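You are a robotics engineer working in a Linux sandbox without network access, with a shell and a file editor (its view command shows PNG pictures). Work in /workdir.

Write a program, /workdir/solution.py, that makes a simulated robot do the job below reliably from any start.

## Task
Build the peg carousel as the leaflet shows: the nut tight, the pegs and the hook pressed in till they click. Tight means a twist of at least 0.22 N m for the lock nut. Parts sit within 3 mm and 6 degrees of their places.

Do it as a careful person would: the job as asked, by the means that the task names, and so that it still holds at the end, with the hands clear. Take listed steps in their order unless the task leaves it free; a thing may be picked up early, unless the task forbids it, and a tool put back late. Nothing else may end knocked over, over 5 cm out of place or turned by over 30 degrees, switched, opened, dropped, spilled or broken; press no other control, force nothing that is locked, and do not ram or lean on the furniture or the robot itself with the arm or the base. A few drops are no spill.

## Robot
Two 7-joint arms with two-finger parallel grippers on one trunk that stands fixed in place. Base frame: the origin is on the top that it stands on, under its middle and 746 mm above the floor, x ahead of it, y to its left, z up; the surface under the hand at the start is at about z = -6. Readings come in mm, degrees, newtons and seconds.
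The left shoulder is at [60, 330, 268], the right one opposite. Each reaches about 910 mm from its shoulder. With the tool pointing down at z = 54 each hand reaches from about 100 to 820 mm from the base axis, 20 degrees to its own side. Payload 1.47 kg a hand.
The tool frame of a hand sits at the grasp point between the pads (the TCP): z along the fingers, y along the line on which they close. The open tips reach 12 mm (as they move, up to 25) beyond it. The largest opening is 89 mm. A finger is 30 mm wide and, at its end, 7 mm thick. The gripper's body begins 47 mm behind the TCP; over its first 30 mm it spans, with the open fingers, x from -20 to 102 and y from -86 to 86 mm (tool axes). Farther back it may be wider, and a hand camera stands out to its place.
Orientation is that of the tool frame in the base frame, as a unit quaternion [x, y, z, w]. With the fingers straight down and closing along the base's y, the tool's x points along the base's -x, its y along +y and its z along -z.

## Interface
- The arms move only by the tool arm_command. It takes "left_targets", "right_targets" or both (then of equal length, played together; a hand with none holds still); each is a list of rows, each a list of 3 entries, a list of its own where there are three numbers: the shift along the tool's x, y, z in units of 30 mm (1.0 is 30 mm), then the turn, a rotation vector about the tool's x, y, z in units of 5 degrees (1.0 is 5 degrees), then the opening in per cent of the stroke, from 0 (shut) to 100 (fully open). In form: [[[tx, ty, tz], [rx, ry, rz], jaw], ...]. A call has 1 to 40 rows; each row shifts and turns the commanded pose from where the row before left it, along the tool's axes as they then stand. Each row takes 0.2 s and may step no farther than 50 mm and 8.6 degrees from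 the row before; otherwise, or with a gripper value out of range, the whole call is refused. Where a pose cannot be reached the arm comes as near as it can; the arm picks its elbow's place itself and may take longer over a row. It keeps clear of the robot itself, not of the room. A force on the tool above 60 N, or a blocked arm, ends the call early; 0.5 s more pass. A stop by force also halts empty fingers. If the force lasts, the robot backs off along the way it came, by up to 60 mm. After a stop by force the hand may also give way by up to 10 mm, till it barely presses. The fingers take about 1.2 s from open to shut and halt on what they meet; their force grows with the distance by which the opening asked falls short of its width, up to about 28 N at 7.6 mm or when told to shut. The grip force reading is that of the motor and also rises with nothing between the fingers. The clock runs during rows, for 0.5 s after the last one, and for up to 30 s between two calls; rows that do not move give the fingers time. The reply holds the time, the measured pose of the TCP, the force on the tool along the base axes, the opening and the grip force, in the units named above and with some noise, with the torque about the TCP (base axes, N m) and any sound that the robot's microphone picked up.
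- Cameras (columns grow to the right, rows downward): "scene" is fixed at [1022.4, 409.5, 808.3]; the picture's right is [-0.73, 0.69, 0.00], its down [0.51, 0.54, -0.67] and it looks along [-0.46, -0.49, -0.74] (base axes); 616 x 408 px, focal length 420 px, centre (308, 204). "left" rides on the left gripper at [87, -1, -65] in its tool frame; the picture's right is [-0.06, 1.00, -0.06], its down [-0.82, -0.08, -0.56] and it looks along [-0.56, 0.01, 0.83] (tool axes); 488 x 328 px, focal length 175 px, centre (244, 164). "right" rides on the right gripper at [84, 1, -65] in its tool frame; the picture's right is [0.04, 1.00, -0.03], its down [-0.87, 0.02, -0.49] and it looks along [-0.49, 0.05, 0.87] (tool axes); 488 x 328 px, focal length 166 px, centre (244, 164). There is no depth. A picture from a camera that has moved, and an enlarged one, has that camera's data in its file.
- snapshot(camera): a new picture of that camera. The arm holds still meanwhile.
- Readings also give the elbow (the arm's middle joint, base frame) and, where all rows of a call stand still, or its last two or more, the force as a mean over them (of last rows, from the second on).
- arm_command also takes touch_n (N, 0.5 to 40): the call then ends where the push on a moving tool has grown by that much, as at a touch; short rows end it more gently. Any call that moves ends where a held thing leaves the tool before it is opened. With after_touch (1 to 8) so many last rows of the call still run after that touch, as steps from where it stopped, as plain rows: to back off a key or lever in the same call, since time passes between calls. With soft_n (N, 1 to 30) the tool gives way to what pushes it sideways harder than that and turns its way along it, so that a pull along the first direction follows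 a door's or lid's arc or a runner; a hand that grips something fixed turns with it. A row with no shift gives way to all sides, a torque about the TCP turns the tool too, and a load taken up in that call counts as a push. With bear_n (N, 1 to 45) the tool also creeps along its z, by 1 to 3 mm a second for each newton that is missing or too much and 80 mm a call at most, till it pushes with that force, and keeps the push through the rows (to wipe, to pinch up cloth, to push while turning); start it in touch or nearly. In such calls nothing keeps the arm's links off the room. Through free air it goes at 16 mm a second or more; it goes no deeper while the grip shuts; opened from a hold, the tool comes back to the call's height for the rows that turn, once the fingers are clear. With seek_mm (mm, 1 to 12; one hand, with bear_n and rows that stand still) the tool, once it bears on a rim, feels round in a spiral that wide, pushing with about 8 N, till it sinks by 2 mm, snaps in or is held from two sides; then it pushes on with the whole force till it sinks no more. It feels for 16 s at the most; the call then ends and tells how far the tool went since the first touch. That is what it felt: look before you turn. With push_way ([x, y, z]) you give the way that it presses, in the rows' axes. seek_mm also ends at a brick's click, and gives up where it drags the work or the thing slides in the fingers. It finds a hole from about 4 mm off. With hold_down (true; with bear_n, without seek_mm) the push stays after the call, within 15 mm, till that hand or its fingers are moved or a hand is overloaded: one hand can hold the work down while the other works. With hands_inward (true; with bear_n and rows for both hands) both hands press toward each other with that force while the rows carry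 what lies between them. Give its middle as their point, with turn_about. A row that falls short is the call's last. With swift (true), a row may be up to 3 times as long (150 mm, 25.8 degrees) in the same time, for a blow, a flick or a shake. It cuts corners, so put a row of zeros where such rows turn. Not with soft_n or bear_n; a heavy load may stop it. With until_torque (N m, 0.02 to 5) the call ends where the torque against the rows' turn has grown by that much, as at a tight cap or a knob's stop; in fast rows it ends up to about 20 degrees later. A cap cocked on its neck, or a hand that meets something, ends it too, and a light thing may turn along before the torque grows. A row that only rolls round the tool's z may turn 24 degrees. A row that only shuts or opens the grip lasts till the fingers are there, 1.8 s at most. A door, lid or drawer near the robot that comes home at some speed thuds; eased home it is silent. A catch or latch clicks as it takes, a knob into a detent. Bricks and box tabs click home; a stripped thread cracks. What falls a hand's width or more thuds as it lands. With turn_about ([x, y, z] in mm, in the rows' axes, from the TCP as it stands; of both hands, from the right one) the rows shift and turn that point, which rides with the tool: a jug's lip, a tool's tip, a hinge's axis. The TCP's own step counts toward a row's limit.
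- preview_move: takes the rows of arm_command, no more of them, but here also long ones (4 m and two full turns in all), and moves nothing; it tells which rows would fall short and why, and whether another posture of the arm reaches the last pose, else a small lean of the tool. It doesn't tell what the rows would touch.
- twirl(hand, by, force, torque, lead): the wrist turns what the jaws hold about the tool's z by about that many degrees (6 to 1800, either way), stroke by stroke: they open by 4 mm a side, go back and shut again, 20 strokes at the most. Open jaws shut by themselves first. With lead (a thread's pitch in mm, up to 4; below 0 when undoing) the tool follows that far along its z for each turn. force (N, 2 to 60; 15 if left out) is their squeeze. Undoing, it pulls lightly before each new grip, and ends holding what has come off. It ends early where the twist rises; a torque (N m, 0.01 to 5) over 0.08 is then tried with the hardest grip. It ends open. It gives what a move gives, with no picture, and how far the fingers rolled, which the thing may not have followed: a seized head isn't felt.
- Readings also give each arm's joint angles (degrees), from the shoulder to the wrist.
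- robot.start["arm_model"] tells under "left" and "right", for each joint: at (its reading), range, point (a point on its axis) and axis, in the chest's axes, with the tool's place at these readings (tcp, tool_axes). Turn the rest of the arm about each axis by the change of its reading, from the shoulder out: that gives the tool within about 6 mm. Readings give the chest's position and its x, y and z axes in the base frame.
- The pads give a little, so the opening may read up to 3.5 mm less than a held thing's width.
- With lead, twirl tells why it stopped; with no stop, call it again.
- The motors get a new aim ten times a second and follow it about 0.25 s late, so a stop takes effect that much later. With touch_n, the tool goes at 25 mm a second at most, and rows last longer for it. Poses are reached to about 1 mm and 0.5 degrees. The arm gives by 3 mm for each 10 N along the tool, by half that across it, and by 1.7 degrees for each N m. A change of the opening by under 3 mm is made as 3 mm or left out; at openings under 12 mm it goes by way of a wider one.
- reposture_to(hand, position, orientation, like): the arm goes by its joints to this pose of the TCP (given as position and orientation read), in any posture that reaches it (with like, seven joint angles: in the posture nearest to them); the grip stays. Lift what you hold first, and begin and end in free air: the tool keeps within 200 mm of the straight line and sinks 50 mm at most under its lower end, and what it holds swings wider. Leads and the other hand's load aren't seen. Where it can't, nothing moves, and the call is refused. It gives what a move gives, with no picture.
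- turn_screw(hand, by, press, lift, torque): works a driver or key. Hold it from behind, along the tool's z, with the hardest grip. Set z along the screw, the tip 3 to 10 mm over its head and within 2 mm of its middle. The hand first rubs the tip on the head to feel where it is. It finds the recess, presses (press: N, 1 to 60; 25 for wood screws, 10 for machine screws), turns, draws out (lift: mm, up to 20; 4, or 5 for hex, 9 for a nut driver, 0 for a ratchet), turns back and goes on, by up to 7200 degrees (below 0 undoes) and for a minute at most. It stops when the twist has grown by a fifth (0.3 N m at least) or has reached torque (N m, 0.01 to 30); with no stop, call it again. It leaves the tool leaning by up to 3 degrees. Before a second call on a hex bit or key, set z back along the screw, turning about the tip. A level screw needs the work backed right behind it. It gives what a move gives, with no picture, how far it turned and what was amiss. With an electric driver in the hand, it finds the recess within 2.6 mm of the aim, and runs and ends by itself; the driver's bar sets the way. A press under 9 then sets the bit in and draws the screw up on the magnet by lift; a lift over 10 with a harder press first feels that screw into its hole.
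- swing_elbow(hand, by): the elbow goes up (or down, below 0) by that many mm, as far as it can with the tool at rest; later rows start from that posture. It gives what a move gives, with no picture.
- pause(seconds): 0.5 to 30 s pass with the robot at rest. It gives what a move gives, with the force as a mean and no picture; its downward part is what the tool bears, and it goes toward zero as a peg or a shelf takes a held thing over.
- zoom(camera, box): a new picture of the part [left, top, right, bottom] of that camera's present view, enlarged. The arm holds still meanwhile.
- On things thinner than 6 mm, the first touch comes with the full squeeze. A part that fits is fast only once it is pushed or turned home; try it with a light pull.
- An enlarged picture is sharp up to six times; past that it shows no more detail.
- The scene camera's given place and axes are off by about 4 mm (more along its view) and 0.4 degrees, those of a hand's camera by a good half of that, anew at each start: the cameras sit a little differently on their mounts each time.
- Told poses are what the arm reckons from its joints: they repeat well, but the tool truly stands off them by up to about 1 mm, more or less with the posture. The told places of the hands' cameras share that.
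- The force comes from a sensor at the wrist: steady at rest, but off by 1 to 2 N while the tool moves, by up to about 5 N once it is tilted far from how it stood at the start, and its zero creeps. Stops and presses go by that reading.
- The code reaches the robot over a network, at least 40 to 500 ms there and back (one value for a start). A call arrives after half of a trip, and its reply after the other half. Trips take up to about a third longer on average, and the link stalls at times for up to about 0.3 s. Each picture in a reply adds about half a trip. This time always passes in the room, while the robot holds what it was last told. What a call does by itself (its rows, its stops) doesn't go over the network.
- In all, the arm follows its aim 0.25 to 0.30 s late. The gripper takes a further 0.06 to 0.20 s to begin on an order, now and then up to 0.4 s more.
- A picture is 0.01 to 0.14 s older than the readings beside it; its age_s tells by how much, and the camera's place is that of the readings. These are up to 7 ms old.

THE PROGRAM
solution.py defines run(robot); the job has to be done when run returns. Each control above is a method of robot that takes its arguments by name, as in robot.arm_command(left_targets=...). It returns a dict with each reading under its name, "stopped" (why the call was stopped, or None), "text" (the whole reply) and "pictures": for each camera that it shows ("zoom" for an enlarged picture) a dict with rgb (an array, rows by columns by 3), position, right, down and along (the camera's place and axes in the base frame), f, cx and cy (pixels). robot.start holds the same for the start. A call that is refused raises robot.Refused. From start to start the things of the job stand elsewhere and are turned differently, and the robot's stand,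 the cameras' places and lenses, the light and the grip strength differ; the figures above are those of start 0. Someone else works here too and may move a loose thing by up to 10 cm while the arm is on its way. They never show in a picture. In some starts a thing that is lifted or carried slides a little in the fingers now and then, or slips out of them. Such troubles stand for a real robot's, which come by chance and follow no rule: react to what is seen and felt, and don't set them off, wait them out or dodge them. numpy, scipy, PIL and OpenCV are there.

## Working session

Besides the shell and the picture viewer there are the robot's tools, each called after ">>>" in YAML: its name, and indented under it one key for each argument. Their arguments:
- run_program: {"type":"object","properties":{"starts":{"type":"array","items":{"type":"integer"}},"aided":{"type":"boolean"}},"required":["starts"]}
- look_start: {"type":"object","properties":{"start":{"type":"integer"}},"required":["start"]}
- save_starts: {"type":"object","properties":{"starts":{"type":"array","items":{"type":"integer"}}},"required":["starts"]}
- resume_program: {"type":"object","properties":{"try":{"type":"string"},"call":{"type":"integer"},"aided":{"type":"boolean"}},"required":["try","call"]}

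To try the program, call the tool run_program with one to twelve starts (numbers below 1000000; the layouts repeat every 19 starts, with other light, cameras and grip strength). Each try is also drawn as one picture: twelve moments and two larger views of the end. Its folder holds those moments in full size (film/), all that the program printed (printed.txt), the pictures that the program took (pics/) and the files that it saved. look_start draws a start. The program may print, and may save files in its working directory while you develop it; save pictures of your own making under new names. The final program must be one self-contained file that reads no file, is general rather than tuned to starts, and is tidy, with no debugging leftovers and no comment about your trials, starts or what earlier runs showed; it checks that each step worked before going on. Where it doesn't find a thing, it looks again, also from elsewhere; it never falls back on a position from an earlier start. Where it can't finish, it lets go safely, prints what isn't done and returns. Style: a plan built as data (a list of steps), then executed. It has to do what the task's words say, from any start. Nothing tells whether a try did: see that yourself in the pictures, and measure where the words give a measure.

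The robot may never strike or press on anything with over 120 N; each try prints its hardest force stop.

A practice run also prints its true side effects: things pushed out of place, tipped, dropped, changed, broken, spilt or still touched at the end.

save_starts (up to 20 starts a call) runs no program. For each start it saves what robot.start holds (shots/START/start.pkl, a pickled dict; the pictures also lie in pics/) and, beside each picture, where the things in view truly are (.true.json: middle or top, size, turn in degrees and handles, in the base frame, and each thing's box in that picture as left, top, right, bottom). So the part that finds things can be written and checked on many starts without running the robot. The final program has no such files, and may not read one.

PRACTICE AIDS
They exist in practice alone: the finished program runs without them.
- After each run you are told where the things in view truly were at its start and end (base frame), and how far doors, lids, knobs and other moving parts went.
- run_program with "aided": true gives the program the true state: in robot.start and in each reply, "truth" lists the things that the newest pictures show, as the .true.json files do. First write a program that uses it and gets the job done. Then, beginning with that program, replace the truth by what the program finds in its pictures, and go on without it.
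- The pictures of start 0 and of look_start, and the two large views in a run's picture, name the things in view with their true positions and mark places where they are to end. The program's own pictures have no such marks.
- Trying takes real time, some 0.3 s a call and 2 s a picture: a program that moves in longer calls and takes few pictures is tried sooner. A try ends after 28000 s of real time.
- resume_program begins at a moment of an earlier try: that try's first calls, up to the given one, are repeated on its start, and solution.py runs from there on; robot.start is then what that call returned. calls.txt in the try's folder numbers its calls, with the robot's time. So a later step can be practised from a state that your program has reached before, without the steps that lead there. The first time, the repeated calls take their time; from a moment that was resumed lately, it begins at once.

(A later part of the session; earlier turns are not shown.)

```bash
cd /workdir && for d in runs/027_*; do echo == $d; ls $d | tr '\n' ' '; echo; grep -nE "TROUBLE|MOVED|EXC|FAILED|slip" $d/log.txt | cut -c1-200 | head -20; tail -1 $d/calls.txt | cut -c1-100; done
```

```text
== runs/027_start58
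calls.txt film film.png keeps.bin log.txt pics printed.txt solution.py states.bin 
218: 323  192   TROUBLE set in arm 5: the arm has to be taken anew
277: 391  238   TROUBLE set in arm 6: the arm has to be taken anew
465: 811  380   TROUBLE set in yellow peg 1: the yellow peg has to be taken anew
560: 940  457   TROUBLE set in yellow peg 2: reposture_to was refused: it found no way there; nothing moved
745:1226  581   TROUBLE set in yellow peg 6: the fingers shut to 36 mm on the red peg, not 66 mm
772:1273  607   TROUBLE set in yellow peg 6: a red peg lay in the way of the yellow peg
1595:2448 1132   TROUBLE The carousel is built.
1127 1762.8 s zoom
== runs/027_start59
calls.txt film film.png keeps.bin log.txt pics printed.txt solution.py states.bin 
732:1245  518   TROUBLE set in red peg 1: the red peg has to be taken anew
977:1576  688   TROUBLE set in red peg 6: a hook lay in the way of the red peg
993:1600  702   TROUBLE set in red peg 6: the red peg has to be taken anew
1023:1667  730   TROUBLE set in red peg 6: the red peg cannot be seated as it is held
1267:2129  894   TROUBLE straighten arm 1: the right arm has no free way
1280:2146  900   TROUBLE straighten arm 1: the right arm has no free way
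1431:2343  978   TROUBLE The carousel is built.
976 1630.9 s zoom
== runs/027_start63
calls.txt film film.png keeps.bin log.txt pics printed.txt solution.py states.bin 
326: 603  275   TROUBLE free what lies under the rack: a yellow peg lay in the way of the red peg
379: 704  314   TROUBLE free what lies under the rack: the red peg had to be raked out first
492: 864  398   TROUBLE free what lies under the rack: the red peg had to be raked out first
1012:1827  738   TROUBLE set in red peg 1: the red peg has to be taken anew
1036:1879  760   TROUBLE set in red peg 1: the red peg has to be taken anew
1066:1949  787   TROUBLE set in red peg 1: the left arm falls short
1777:2942 1240   TROUBLE The carousel is built.
1234 1997.8 s zoom
== runs/027_start71
calls.txt film film.png keeps.bin log.txt pics printed.txt solution.py states.bin 
487: 928  389   TROUBLE set in yellow peg 2: the yellow peg has to be taken anew
865:1457  628   TROUBLE set in red peg 2: the red peg has to be taken anew
1310:2204  921   TROUBLE straighten arm 1: the right arm has no free way
1525:2511 1039   TROUBLE The carousel is built.
1039 1744.1 s zoom
== runs/027_start75
calls.txt film film.png keeps.bin log.txt pics printed.txt solution.py states.bin 
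735:1208  520   TROUBLE set in red peg 1: the red peg has to be taken anew
816:1331  585   TROUBLE set in red peg 2: the red peg has to be taken anew
898:1456  650   TROUBLE set in red peg 3: reposture_to was refused: it found no way there; nothing moved
1473:2373 1007   TROUBLE The carousel is built.
1003 1679.8 s zoom
== runs/027_start83
calls.txt film film.png keeps.bin log.txt pics printed.txt solution.py states.bin 
246: 370  206   TROUBLE set in arm 6: the arm slipped out of the fingers
854:1371  616   TROUBLE set in red peg 1: the red peg has to be taken anew
1080:1666  766   TROUBLE set in red peg 6: a hook lay in the way of the red peg
1096:1697  780   TROUBLE set in red peg 6: the red peg has to be taken anew
1628:2586 1115   TROUBLE The carousel is built.
1115 1761.9 s zoom
== runs/027_start86
calls.txt film film.png keeps.bin log.txt pics printed.txt solution.py states.bin 
569:1048  414   TROUBLE set in yellow peg 6: a hook lay in the way of the yellow peg
584:1081  427   TROUBLE set in yellow peg 6: the yellow peg has to be taken anew
814:1430  579   TROUBLE set in red peg 2: the red peg has to be taken anew
1390:2399  933   TROUBLE The carousel is built.
933 1699.0 s zoom
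== runs/027_start88
calls.txt film film.png keeps.bin log.txt pics printed.txt solution.py states.bin 
588:1150  446   TROUBLE set in yellow peg 5: a hook lay in the way of the yellow peg
1409:2427  971   TROUBLE straighten arm 3: the arm is not yet straight
1538:2603 1039   TROUBLE The carousel is built.
1039 1814.3 s zoom
== runs/027_start92
calls.txt film film.png keeps.bin log.txt pics printed.txt solution.py states.bin 
1464:2089  993   TROUBLE The carousel is built.
991 1457.5 s zoom
== runs/027_start93
calls.txt film film.png keeps.bin log.txt pics printed.txt solution.py states.bin 
300: 575  246   TROUBLE free what lies under the rack: the yellow peg had to be raked out first
476:1104  377   TROUBLE set in yellow peg 1: the yellow peg has to be taken anew
702:1463  528   TROUBLE set in yellow peg 6: a hook lay in the way of the yellow peg
1497:2834 1023   TROUBLE The carousel is built.
1022 2019.0 s zoom
```

View /workdir/runs/027_start58/film.png

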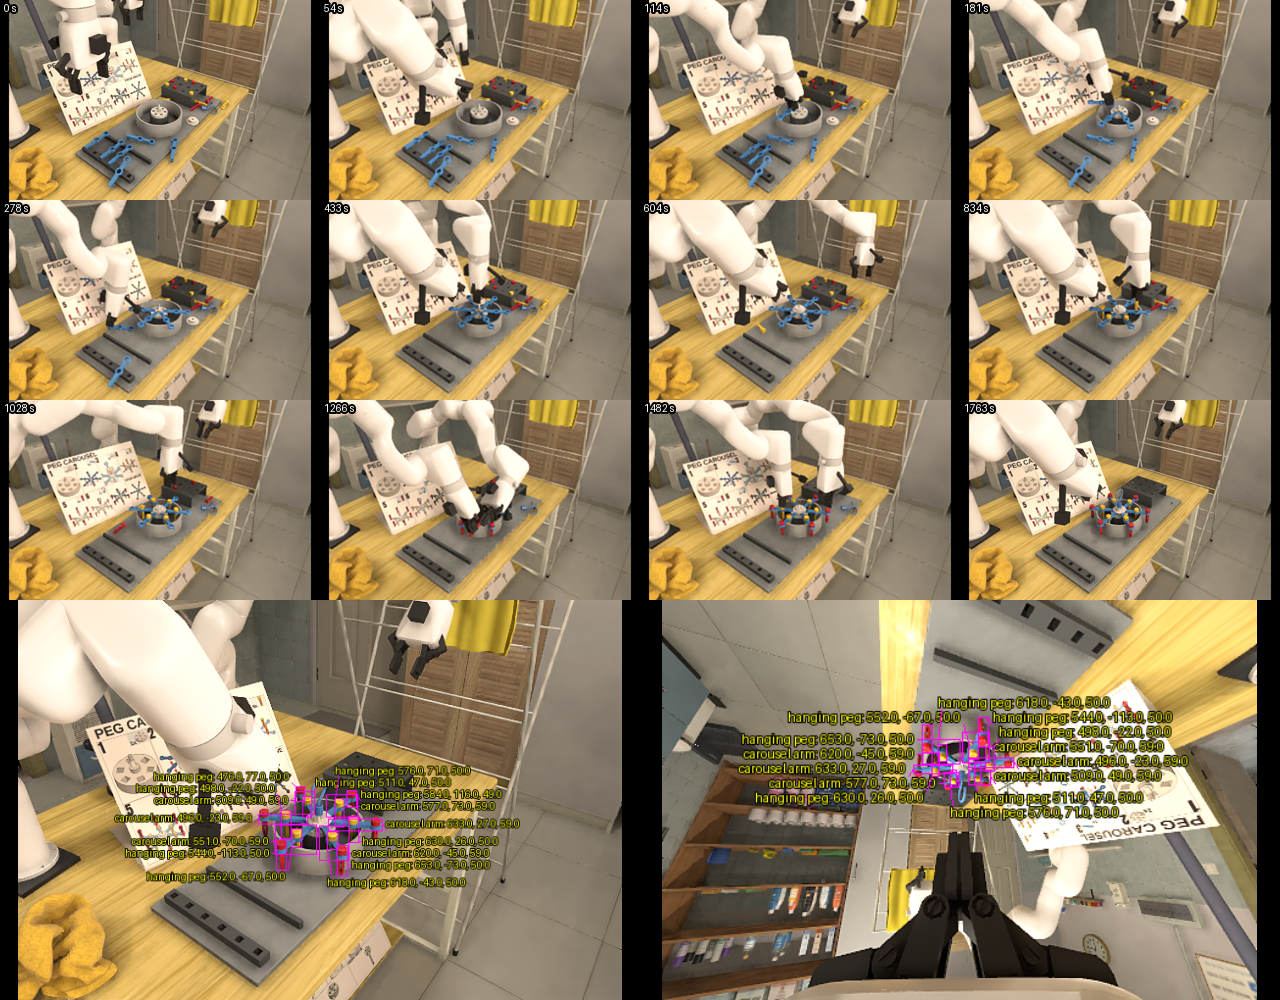

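```bash
cd /workdir && cat src/a_base.py src/f_hand.py src/g_scene.py src/j_run.py
```

```text
"""Builds the peg carousel: arms, lock nut, yellow pegs, red pegs, hook.

Lengths are in mm, angles in degrees; poses are 4x4 matrices in the base frame.
"""
from collections import namedtuple
from copy import copy
from dataclasses import dataclass
from functools import cached_property, lru_cache, partial
from itertools import islice, product

import cv2
import numpy as np
from numpy.linalg import inv, norm
from scipy.optimize import least_squares
from scipy.spatial.transform import Rotation


class Trouble(Exception):
    """A step did not work out."""


# ---------------------------------------------------------------- poses

def pose(position=(0, 0, 0), axes=np.eye(3)):
    out = np.eye(4)
    out[:3, :3], out[:3, 3] = axes, position
    return out


def shift(x=0.0, y=0.0, z=0.0):
    return pose((x, y, z))


def twist(v):
    """The pose with shift v[:3] and rotation vector v[3:6]."""
    return pose(v[:3], cv2.Rodrigues(np.radians(np.asarray(v[3:6], float)))[0])


def turn(x=0.0, y=0.0, z=0.0):
    return twist((0, 0, 0, x, y, z))


def untwist(T):
    return np.r_[T[:3, 3], np.degrees(Rotation.from_matrix(T[:3, :3]).as_rotvec())]


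def apply(T, points):
    return np.asarray(points, float) @ T[:3, :3].T + T[:3, 3]


def heading(v):
    return np.degrees(np.arctan2(v[1], v[0]))


def wrap(angle, period=360):
    return (angle + period / 2) % period - period / 2


def arccos(c):
    return np.degrees(np.arccos(np.clip(c, -1, 1)))


def line(a, b, pitch):
    """Poses on the straight way from one pose to another, both included."""
    way = untwist(inv(a) @ b)
    return np.array([a @ twist(way * t) for t in np.linspace(0, 1, int(norm(way * (1, 1, 1, 2, 2, 2)) / pitch) + 2)])


def nearness(gap, wanted):
    """A cost that grows from 0 to 1 as a gap shrinks below what is wanted."""
    return np.maximum(1 - gap / wanted, 0)


def lattice(*axes):
    return np.array(list(product(*axes)), float)


DOWN = turn(y=180)


# ---------------------------------------------------------------- arm kinematics

def read_pose(reply, side):
    return pose(reply[side + "_position"], Rotation.from_quat(reply[side + "_orientation"]).as_matrix())


class Chain:
    """Forward and inverse kinematics of one arm, for many postures at once (radians)."""

    WRIST = 247

    def __init__(self, start, side):
        model, chest = start["arm_model"][side], np.array(start["chest axes"])
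        self.zero = np.radians(model["at"])
        self.low, self.high = np.radians(model["range"]).T
        self.points = np.array(model["point"]) @ chest + start["chest position"]
        self.axes = np.array(model["axis"]) @ chest
        self.axes /= norm(self.axes, axis=1)[:, None]
        self.cross = [np.cross(np.eye(3), axis) for axis in self.axes]
        self.tool = read_pose(start, side)

    def forward(self, Q):
        """Tool poses, and each joint's point and axis."""
        T = np.tile(np.eye(4), (len(Q), 1, 1))
        R, t = T[:, :3, :3], T[:, :3, 3]
        points, axes = np.zeros((2, len(Q), 7, 3))
        for j, K in enumerate(self.cross):
            points[:, j], axes[:, j] = R @ self.points[j] + t, R @ self.axes[j]
            a = (Q[:, j] - self.zero[j])[:, None, None]
            R = R @ (np.eye(3) + np.sin(a) * K + (1 - np.cos(a)) * (K @ K))
            t = points[:, j] - R @ self.points[j]
        T[:, :3, :3], T[:, :3, 3] = R, t
        return T @ self.tool, points, axes

    def solve(self, goals, swivel=0.0):
        """Postures for tool poses, with the elbow up or swivelled aside, and which of them are well within reach."""
        goals = np.reshape(goals, (-1, 4, 4))
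        if len(goals) == 0:
            return np.zeros((0, 7)), np.zeros(0, bool)
        wrist = goals[:, :3, 3] - self.WRIST * goals[:, :3, 2] - self.points[0]
        Q = np.tile(np.radians([0, 10, 0, 80, 0, 70, 0]), (len(goals), 1))
        Q[:, 0] = np.arctan2(wrist[:, 1], wrist[:, 0]) * self.axes[0, 2]
        rest = self.forward(Q)[0][:, :3, :3].transpose(0, 2, 1) @ goals[:, :3, :3]
        Q[:, 6] = np.arctan2(rest[:, 1, 0] - rest[:, 0, 1], rest[:, 0, 0] + rest[:, 1, 1])
        Q[:, 6] *= np.sign(self.axes[6] @ self.tool[:3, 2])
        for i in range(30):
            T, points, axes = self.forward(Q)
            spin = Rotation.from_matrix(goals[:, :3, :3] @ T[:, :3, :3].transpose(0, 2, 1)).as_rotvec()
            error = np.c_[(goals[:, :3, 3] - T[:, :3, 3]) / 300, spin]
            J = np.concatenate([np.cross(axes, T[:, None, :3, 3] - points) / 300, axes], 2)
            ease = ((0, 0, swivel, 0, 0, 0, 0) - Q) * (0, 0, 0.3, 0, 0.05, 0, 0) * (i < 22)
            left = error - np.einsum("njk,nj->nk", J, ease)
            step = ease + (J @ np.linalg.solve(J.transpose(0, 2, 1) @ J + 2e-3 * np.eye(6), left[..., None]))[..., 0]
            Q += step / np.maximum(1, np.abs(step).max(1) / 0.3)[:, None]
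            Q[:, 6] = wrap(Q[:, 6], 2 * np.pi)
            Q[:, :6] = np.clip(Q[:, :6], self.low[:6] + np.radians([8, 8, 8, 25, 8, 8]), self.high[:6] - np.radians(8))
        return Q, (norm(error, axis=1) < 0.003) & (np.abs(Q[:, 6]) < self.high[6] - np.radians(15))


# ---------------------------------------------------------------- one hand

class Link:
    """The robot, its latest readings and the number of clicks heard so far."""

    def __init__(self, robot):
        self.robot, self.readings, self.clicks = robot, robot.start, 0

    def call(self, name, **arguments):
        try:
            reply = getattr(self.robot, name)(**arguments)
        except self.robot.Refused as reason:
            raise Trouble(f"{name} was refused: {reason}") from None
        if "left_position" in reply:
            self.readings = reply
        self.clicks += any(sound in str(reply.get("heard")) for sound in ("snap", "click"))
        return reply


class Hand:
    """One arm with its gripper and camera.

    load is the part held, with its pose in the tool's frame; exit lists the poses that lead back to free air.
    aim is the pose that it last set out for; shunned lists the aims that ended in a trouble.
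    """

    def __init__(self, link, side):
        self.link, self.side, self.sign = link, side, 1 if side == "left" else -1
        self.chain = Chain(link.readings, side)
        self.shoulder = self.chain.points[0]
        self.first = link.readings["pictures"][side]
        self.mount = inv(self.chain.tool) @ camera_pose(self.first)
        self.arm_error, self.camera_error = np.eye(4), np.eye(4)
        self.white, self.wood = np.full(3, 230.0), None
        self.jaw, self.load, self.exit, self.walls = 100.0, None, [], NOTHING
        self.aim, self.shunned = self.pose, []

    def reading(self, name):
        return np.array(self.link.readings[f"{self.side}_{name}"], float)

    @property
    def pose(self):
        return self.arm_error @ read_pose(self.link.readings, self.side)

    @property
    def width(self):
        return int(round(float(self.reading("gripper_width"))))

    @property
    def joints(self):
        return np.radians(self.reading("joint angles"))

    @property
    def shape(self):
        return self.shape_at(self.pose, self.joints)

    @property
    def plumb(self):
        """The way to push for a force straight down: under load the arm gives way outward."""
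        inward = (self.shoulder - self.pose[:3, 3]) * (1, 1, 0)
        return 0.27 * inward / norm(inward) - (0, 0, 0.96)

    def shape_at(self, tool, joints):
        limbs = (disc(45, 40).at(pose(point)) for point in self.limbs(joints[None])[0])
        return union(union(PALM, fingers(self.width)).at(tool), *limbs)

    def limbs(self, Q):
        """The middles of the balls that fill the arm, for each posture."""
        _, points, axes = self.chain.forward(Q)
        joint, along, far, across, out = LIMBS.T
        return points[:, joint] + self.sign * (out[:, None] * axes[:, across] - far[:, None] * axes[:, along])

    def arm_room(self, obstacles, Q):
        """How near the arm comes to the obstacles. The shoulder's ball cannot dodge them and counts less."""
        limbs = self.limbs(Q)
        gaps = obstacles.distance(limbs, LIMB + 30) - LIMB
        gaps[:, 0] = 9 + gaps[:, 0] / 5
        return np.minimum(gaps, 2 + (self.walls.distance(limbs, LIMB + 60) - LIMB) / 6).min(1)

    def postures(self, tools, obstacles):
        """A posture for each tool pose, and the room that it leaves round the arm (none where it is out of reach)."""
        tools = np.reshape(tools, (-1, 4, 4))
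        best, gaps, tight = np.zeros((len(tools), 7)), np.full(len(tools), -np.inf), np.arange(len(tools))
        for swivel in (0, 0.5, -0.5, 0.9):
            Q, reached = self.chain.solve(tools[tight], swivel)
            found = np.where(reached, self.arm_room(obstacles, Q), -np.inf)
            better = found > gaps[tight] + 1.5
            best[tight[better]], gaps[tight[better]] = Q[better], found[better]
            tight = np.flatnonzero((gaps < 7) & (gaps > -50))
        from_base = norm(tools[:, :2] @ (0, 0, -100, 1) - self.shoulder[:2], axis=1)
        return best, np.minimum(gaps, (from_base - 160) / 5)

    def effort(self, tools, obstacles):
        """A cost of tool poses, for stretched joints and the way there; infinite where the arm cannot be."""
        Q, gaps = self.postures(tools, obstacles)
        base, elbow, wrist, roll = np.degrees(np.abs(Q[:, [0, 3, 5, 6]])).T
        awkward = np.maximum([(base - 75) / 15, (45 - elbow) / 15, (elbow - 150) / 15, (25 - wrist) / 10, (roll - 135) / 25], 0)
        cost = awkward.sum(0) + 3 * nearness(gaps, 8) + 0.25 * np.abs(Q - self.joints).max(1)
        for aim in self.shunned:
            cost += 3 * (norm((np.reshape(tools, (-1, 4, 4)) - aim) * (200, 200, 200, 1), axis=(1, 2)) < 110)
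        return np.where(gaps > 2, cost, np.inf)

    def checked(self, reply, may_stop=False):
        """Whether the call was stopped; a lost part or a stop that was not asked for is a trouble."""
        if self.load and self.width < 3:
            lost, self.load = self.load, None
            raise Trouble(f"the {lost.kind.name} slipped out of the fingers")
        if reply["stopped"] and not may_stop:
            raise Trouble(f"the {self.side} arm was stopped: {reply['stopped']}")
        return bool(reply["stopped"])

    def play(self, steps, **options):
        """Runs steps (shift and turn in the tool's axes)."""
        rows = [[(step[:3] / 30).tolist(), (step[3:] / 5).tolist(), self.jaw] for step in np.array(steps, float)]
        return self.checked(self.link.call("arm_command", **{self.side + "_targets": rows}, **options), bool(options))

    def move(self, goal, **options):
        """Goes straight to a pose; tells whether a touch ended the move."""
        way = untwist(inv(self.pose) @ goal)
        count = int(max(norm(way[:3]) / 40, norm(way[3:]) / 8)) + 1
        return self.play([np.r_[way[:3] @ twist(way * k / count)[:3, :3], way[3:]] / count for k in range(count)],
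                         **options)

    def settle(self, goal, within, **options):
        """Goes to a pose and corrects what the arm lags behind."""
        for count in range(4):
            way = untwist(inv(self.pose) @ goal)
            if max(norm(way[:3]), norm(way[3:])) < within:
                break
            if count > 1 and norm(way[:3]) > 12:
                raise Trouble(f"the {self.side} arm falls short")
            if self.move(goal if norm(way) > 3 else self.pose @ twist(0.7 * way), **options):
                return True
        return False

    def roll(self, angle, pace, **options):
        """Turns about the tool's z, by at most so many degrees a row."""
        count = int(np.ceil(abs(angle) / pace))
        return count > 0 and self.play([(0, 0, 0, 0, 0, angle / count)] * count, **options)

    def wrench(self, torque, zero):
        """Turns on in small steps till this twist (N m) stays at rest; returns the greatest twist felt."""
        felt = [0]
        while len(felt) < 30 and max(felt) < torque:
            self.roll(1.5, 1.5)
            felt.append(abs(self.reading("torque")[2] - zero))
        note(1, 'wrench', np.array(felt))
        return max(felt)

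    def enter(self, way):
        """Feels along a way from free air to a grip."""
        self.settle(way[0], 1.5)
        for here, goal in zip(way, way[1:]):
            self.exit.insert(0, here)
            self.settle(goal, 0.6, touch_n=5)
            if norm(self.pose[:3, 3] - goal[:3, 3]) > 3:
                raise Trouble(f"the {self.side} hand met something on its way")

    def rest_on(self, tool, force):
        """Comes down and shuts the fingers till their tips touch a part; with a force, they then hold it down."""
        self.enter([self.pose, shift(z=2) @ tool])
        self.open(0)
        self.move(shift(z=-4) @ tool, touch_n=3)
        if force:
            self.play(np.zeros((3, 6)), bear_n=force, hold_down=True, push_way=(self.plumb @ tool[:3, :3]).tolist())

    def leave(self):
        """Goes back to free air."""
        while self.exit:
            goal = self.exit.pop(0)
            sideways = norm((goal - self.pose)[:2, 3]) > 10
            if self.settle(goal, 4, touch_n=7 if sideways else 14) and self.load:
                raise Trouble(f"the {self.load.kind.name} is caught")

    def jump(self, goal, joints, splits=2):
        """Swings to a posture by the joints, in two halves if the robot does not take it as one."""
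        half = (self.joints + joints) / 2
        between, told = self.chain.forward(half[None])[0][0], inv(self.arm_error) @ goal
        try:
            reply = self.link.call("reposture_to", hand=self.side, position=told[:3, 3].tolist(),
                                   orientation=Rotation.from_matrix(told[:3, :3]).as_quat().tolist(),
                                   like=np.degrees(joints).tolist())
        except Trouble:
            note(1, 'split', np.degrees(self.joints), np.degrees(joints), self.pose[:3, 3], between[:3, 3], goal[:3, 3])
            if not splits:
                raise
            self.jump(between, half, splits - 1)
            self.jump(goal, joints, splits - 1)
        else:
            self.checked(reply)

    def open(self, width):
        self.load = None
        if abs(self.jaw * STROKE / 100 - width) > 1:
            self.jaw = float(min(100, 100 * width / STROKE))
            self.play([np.zeros(6)])

    def grasp(self, part, pinch):
        """Shuts the fingers on a part, and checks by their opening that they hold it as meant."""
        self.open(0)
        if not -3.5 <= self.width - pinch.width <= (7 if pinch.is_round and pinch.width < 10 else 2.5):
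            found = self.width
            self.open(max(found, pinch.width) + 10)
            raise Trouble(f"the fingers shut to {found} mm on the {part.kind.name}, not {pinch.width} mm")
        self.load = Part(part.kind, squared(inv(self.pose) @ part.T, pinch), pinch)

    def facing(self, point, distance, azimuth, polar, spin=0.0, gaze=20.0):
        """The tool pose whose camera sees a point from that direction, gaze degrees off the tool's z."""
        sight = pose(point) @ turn(z=azimuth) @ turn(y=polar) @ shift(z=distance) @ turn(x=180)
        return sight @ turn(z=spin) @ turn(y=gaze) @ pose(-self.mount[:3, 3])

    def view(self, tool):
        """The camera's whole view at a tool pose, with the fingers in it."""
        return Photo(self.first["rgb"], self.first["f"], (self.first["cx"], self.first["cy"]),
                     tool @ self.mount @ self.camera_error, screens=union(PALM[:1], fingers(self.width)).at(tool))

    def photograph(self, points, tiles=1, margin=15):
        """An enlarged picture that holds the points, put together from tiles by tiles pictures."""
        view = self.view(self.pose)
        pixels, border = view.project(points), margin * view.scale(points)[:, None]
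        pixels = np.clip(np.r_[pixels - border, pixels + border], 0, view.size)
        zoom = min(6.0, tiles * (view.size / (np.ptp(pixels, axis=0) + 1e-6)).min())
        tile = view.size / max(zoom, tiles + 0.02)
        corner = np.clip((pixels.min(0) + pixels.max(0) - tiles * tile) / 2, 0, view.size - tiles * tile - 1e-6)
        f, centre = view.f * view.size[0] / tile[0], (view.centre + 0.5 - corner) * view.size / tile
        pieces = []
        for row, column in product(range(tiles), repeat=2):
            low = corner + tile * (column, row)
            picture = self.link.call("zoom", camera=self.side, box=np.r_[low, low + tile].tolist())["pictures"]["zoom"]
            k = f / picture["f"]
            offset = centre - 0.5 - view.size * (column, row) - k * (np.array([picture["cx"], picture["cy"]]) - 0.5)
            pieces.append(cv2.warpAffine(picture["rgb"], np.c_[k * np.eye(2), offset], view.size.tolist(),
                                         borderMode=cv2.BORDER_REPLICATE))
        rgb = np.vstack([np.hstack(pieces[k:k + tiles]) for k in range(0, len(pieces), tiles)])
        return Photo(rgb, f, centre, self.arm_error @ camera_pose(picture) @ self.camera_error,
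                     self.white, self.wood, view.screens)


# ---------------------------------------------------------------- what is where

NUDGES = np.array([shift(x, y) @ turn(z=yaw) for x, y, yaw
                   in sorted(lattice(range(-20, 21, 2), range(-20, 21, 2), range(-27, 28, 3)), key=norm)])


class Scene:
    """The board and the things round it, the loose parts, and the parts built in by (kind, spoke)."""

    def __init__(self, board, furniture):
        self.board = self.hub = board
        self.jig, self.furniture = union(GROUND, JIG).at(board), furniture
        self.loose, self.built = [], {}

    @property
    def solids(self):
        return union(self.jig, *self.furniture)

    @property
    def parts(self):
        return self.loose + list(self.built.values())

    @property
    def arms(self):
        return {spoke: part for (kind, spoke), part in self.built.items() if kind is ARM}

    @property
    def hub_corners(self):
        return apply(self.hub, lattice((-25, 25), (-25, 25), [0]))

    def things(self, *but):
        return union(self.solids, *(part.bulk for part in self.parts if part not in but))

    def seat(self, kind, spoke):
        """The pose in which a part is let go on the carousel."""
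        if kind is ARM:
            return self.hub @ turn(z=60 * spoke) @ shift(SOCKET_RADIUS)
        if kind in (NUT, HOOK):
            return self.hub @ shift(z=THREAD_START if kind is NUT else HOOK_HOME)
        return self.arms[spoke].T @ shift(EYES[kind is RED], 0, 8)

    def askew(self, spoke):
        """How far an arm's outer eye lies beside its place."""
        return abs(apply(inv(self.seat(ARM, spoke)) @ self.arms[spoke].T, (EYES[1], 0, 0))[1])

    def refit(self, part, photos, **options):
        """A part's pose in these photos, or None if they show that it is not near where it was."""
        kind, others = part.kind, self.things(part)
        photos = [photo.behind(others) for photo in photos]
        fits = [locate(Part(kind, part.T @ turn(z=spin)), photos, **options)
                for spin in (range(0, 180, 30) if kind in (YELLOW, RED) else [0])]
        T, met = max(fits, key=lambda fit: fit[1].mean())
        note(2, 'refit', kind.name, met.mean(), len(met), untwist(inv(part.T) @ T), keep=(kind, part.T, T, photos))
        if len(met) < 30:
            return part.T
        if kind.is_round:
            T = T @ turn(z=heading((inv(T) @ part.T)[:, 0]))
        return T if met.mean() > kind.proof - 0.1 else None

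    def confirm(self, part, photos, **options):
        """Tells whether a loose part is near where it was, and follows it; if it is not, it is struck off."""
        if part.racked:
            options = {"slack": (2, 2, 0.05, 0.05, 0.05, 3), "pivot": pose(part.middle), "shape": part.kind.top}
        T = self.refit(part, photos, **options)
        if T is None or (part.racked and norm(apply(T, part.kind.middle) - part.middle) > 5):
            self.loose.remove(part)
            return False
        part.T = T
        return True

    def spot_carousel(self, photos):
        """The hub's rough pose, by the colours at points on its top, off its top and on the arms."""
        def around(*spots):
            return np.concatenate([apply(turn(z=60 * k), spots) for k in range(6)])

        probes = [("white", around((27, 15.5, 0), (29.5, 11.5, 0), (29.5, -11.5, 0)), 1),
                  ("white", around((38, 22, 0), (27, 0, 0), (22, 2.5, 0), (22, -2.5, 0)), -1)]
        probes += [("blue", apply(inv(self.hub) @ arm.T, lattice((12, 25, 65, 78), (-3.5, 3.5), [8])), 0.7)
                   for arm in self.arms.values()]
        poses, others, score, most = self.hub @ NUDGES, self.things(*self.arms.values()), np.zeros(len(NUDGES)), 20
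        for (colour, points, weight), photo in product(probes, photos):
            for point in points[photo.behind(others).sees(apply(self.hub, points))]:
                score += weight * sample(photo.score(colour), [photo.project(poses[:, :3] @ np.r_[point, 1])])[0]
                most += max(weight, 0)
        return poses[score.argmax() if score.max() > score[0] + 0.15 * most else 0]

    def follow_board(self):
        """The hub has little play in its cup: where it has gone farther, the board has slid, with all on it."""
        drift = (self.hub - self.board)[:3, 3]
        if norm(drift) > 2.5:
            note(1, 'BOARD MOVED', drift)
            for part in self.loose:
                if GROUND[1:].at(self.board).distance(part.middle * (1, 1, 0) - (0, 0, 50)) < 0:
                    part.T = pose(drift) @ part.T
            self.board, self.jig = pose(drift) @ self.board, self.jig.at(pose(drift))

    def inspect(self, photos):
        """Follows the carousel, which may turn in its cup, and the arms, which have play in their sockets."""
        arms, before, self.hub = self.arms, self.hub, self.spot_carousel(photos)
        if len(arms) < ARM.count:
            things = union(self.jig, *(arm.bulk.at(self.hub @ inv(before)) for arm in arms.values()))
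            T, met = fit_edges(socket_outline, [photo.layers("white") for photo in photos], self.hub,
                               [photo.behind(things) for photo in photos], (1, 1, 0.1, 0.01, 0.01, 4), (3, 2, 1, 0.7))
        else:
            star = union(*(ARM.top.at(inv(before) @ arm.T) for arm in arms.values()))
            T, met = locate(Part(ARM, self.hub), [photo.behind(self.things(*arms.values())) for photo in photos],
                            (0.7, 0.7, 0.05, 0.01, 0.01, 2), (5, 3, 2), self.hub, star)
        note(2, 'hub', met.mean(), len(met), untwist(inv(self.hub) @ T))
        self.hub = T if met.mean() > 0.55 and len(met) > 30 else self.hub
        for part in self.built.values():
            part.T = self.hub @ inv(before) @ part.T
        for arm in arms.values():
            T = self.refit(arm, photos, slack=(0.7, 0.7, 0.05, 0.01, 0.01, 2), reaches=(5, 3, 2, 1), pivot=arm.T)
            arm.T = arm.T if T is None else T
        if len(arms) == ARM.count:
            tenons = apply(inv(self.hub), [arms[spoke].T[:3, 3] for spoke in range(6)])
            middle = tenons.mean(0) * (1, 1, 0)
            self.hub = self.hub @ pose(middle) @ turn(z=wrap(heading((tenons - middle).T), 60).mean())
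        for (kind, spoke), part in self.built.items():
            if kind in (YELLOW, RED):
                part.T = self.seat(kind, spoke)
        self.follow_board()


# ---------------------------------------------------------------- the plan

Step = namedtuple("Step", "name action arguments", defaults=[()])
SPOKES = (3, 4, 2, 5, 1, 0)
ATTEMPTS = 12


def each_spoke(name, action, kind):
    return [Step(f"{name} {kind.name} {count}", action, (kind, spoke)) for count, spoke in enumerate(SPOKES, 1)]


PLAN = [
    Step("find the hub", Cell.find_hub),
    Step("measure the hub", Cell.calibrate),
    Step("find the parts", Cell.survey, HALVES),
    *each_spoke("set in", Cell.place, ARM),
    Step("free what lies under the rack", Cell.uncover),
    Step("set the lock nut on", Cell.place, (NUT,)),
    Step("tighten the lock nut", Cell.tighten),
    *each_spoke("set in", Cell.place, YELLOW),
    *each_spoke("press in", Cell.press, YELLOW),
    *each_spoke("set in", Cell.place, RED),
    *each_spoke("press in", Cell.press, RED),
    Step("set the hook on", Cell.place, (HOOK,)),
    Step("press the hook in", Cell.press, (HOOK,)),
    *(Step(f"straighten arm {count}", Cell.straighten, (spoke,)) for count, spoke in enumerate(SPOKES, 1)),
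    Step("take the hands away", Cell.stand_clear),
]


def attempt(cell, step):
    """Tries a step till it works; tells whether it did. A measurement with too little in view counts as a trouble."""
    for hand in cell.hands:
        hand.shunned.clear()
    for count in range(ATTEMPTS):
        try:
            if count or step is PLAN[-1]:
                cell.recover()
            step.action(cell, *step.arguments)
            return True
        except (Trouble, ValueError, cv2.error) as trouble:
            note(1, '' if isinstance(trouble, Trouble) else 'EXC ' + traceback.format_exc())
            print(f"{step.name}: {trouble}")
    return False


def run(robot):
    cell = Cell(robot)
    for index, step in enumerate(PLAN):
        if not attempt(cell, step):
            if cell.scene:
                attempt(cell, PLAN[-1])
            print("Not done:", ", ".join(step.name for step in PLAN[index:]))
            return
    print("The carousel is built.")
```

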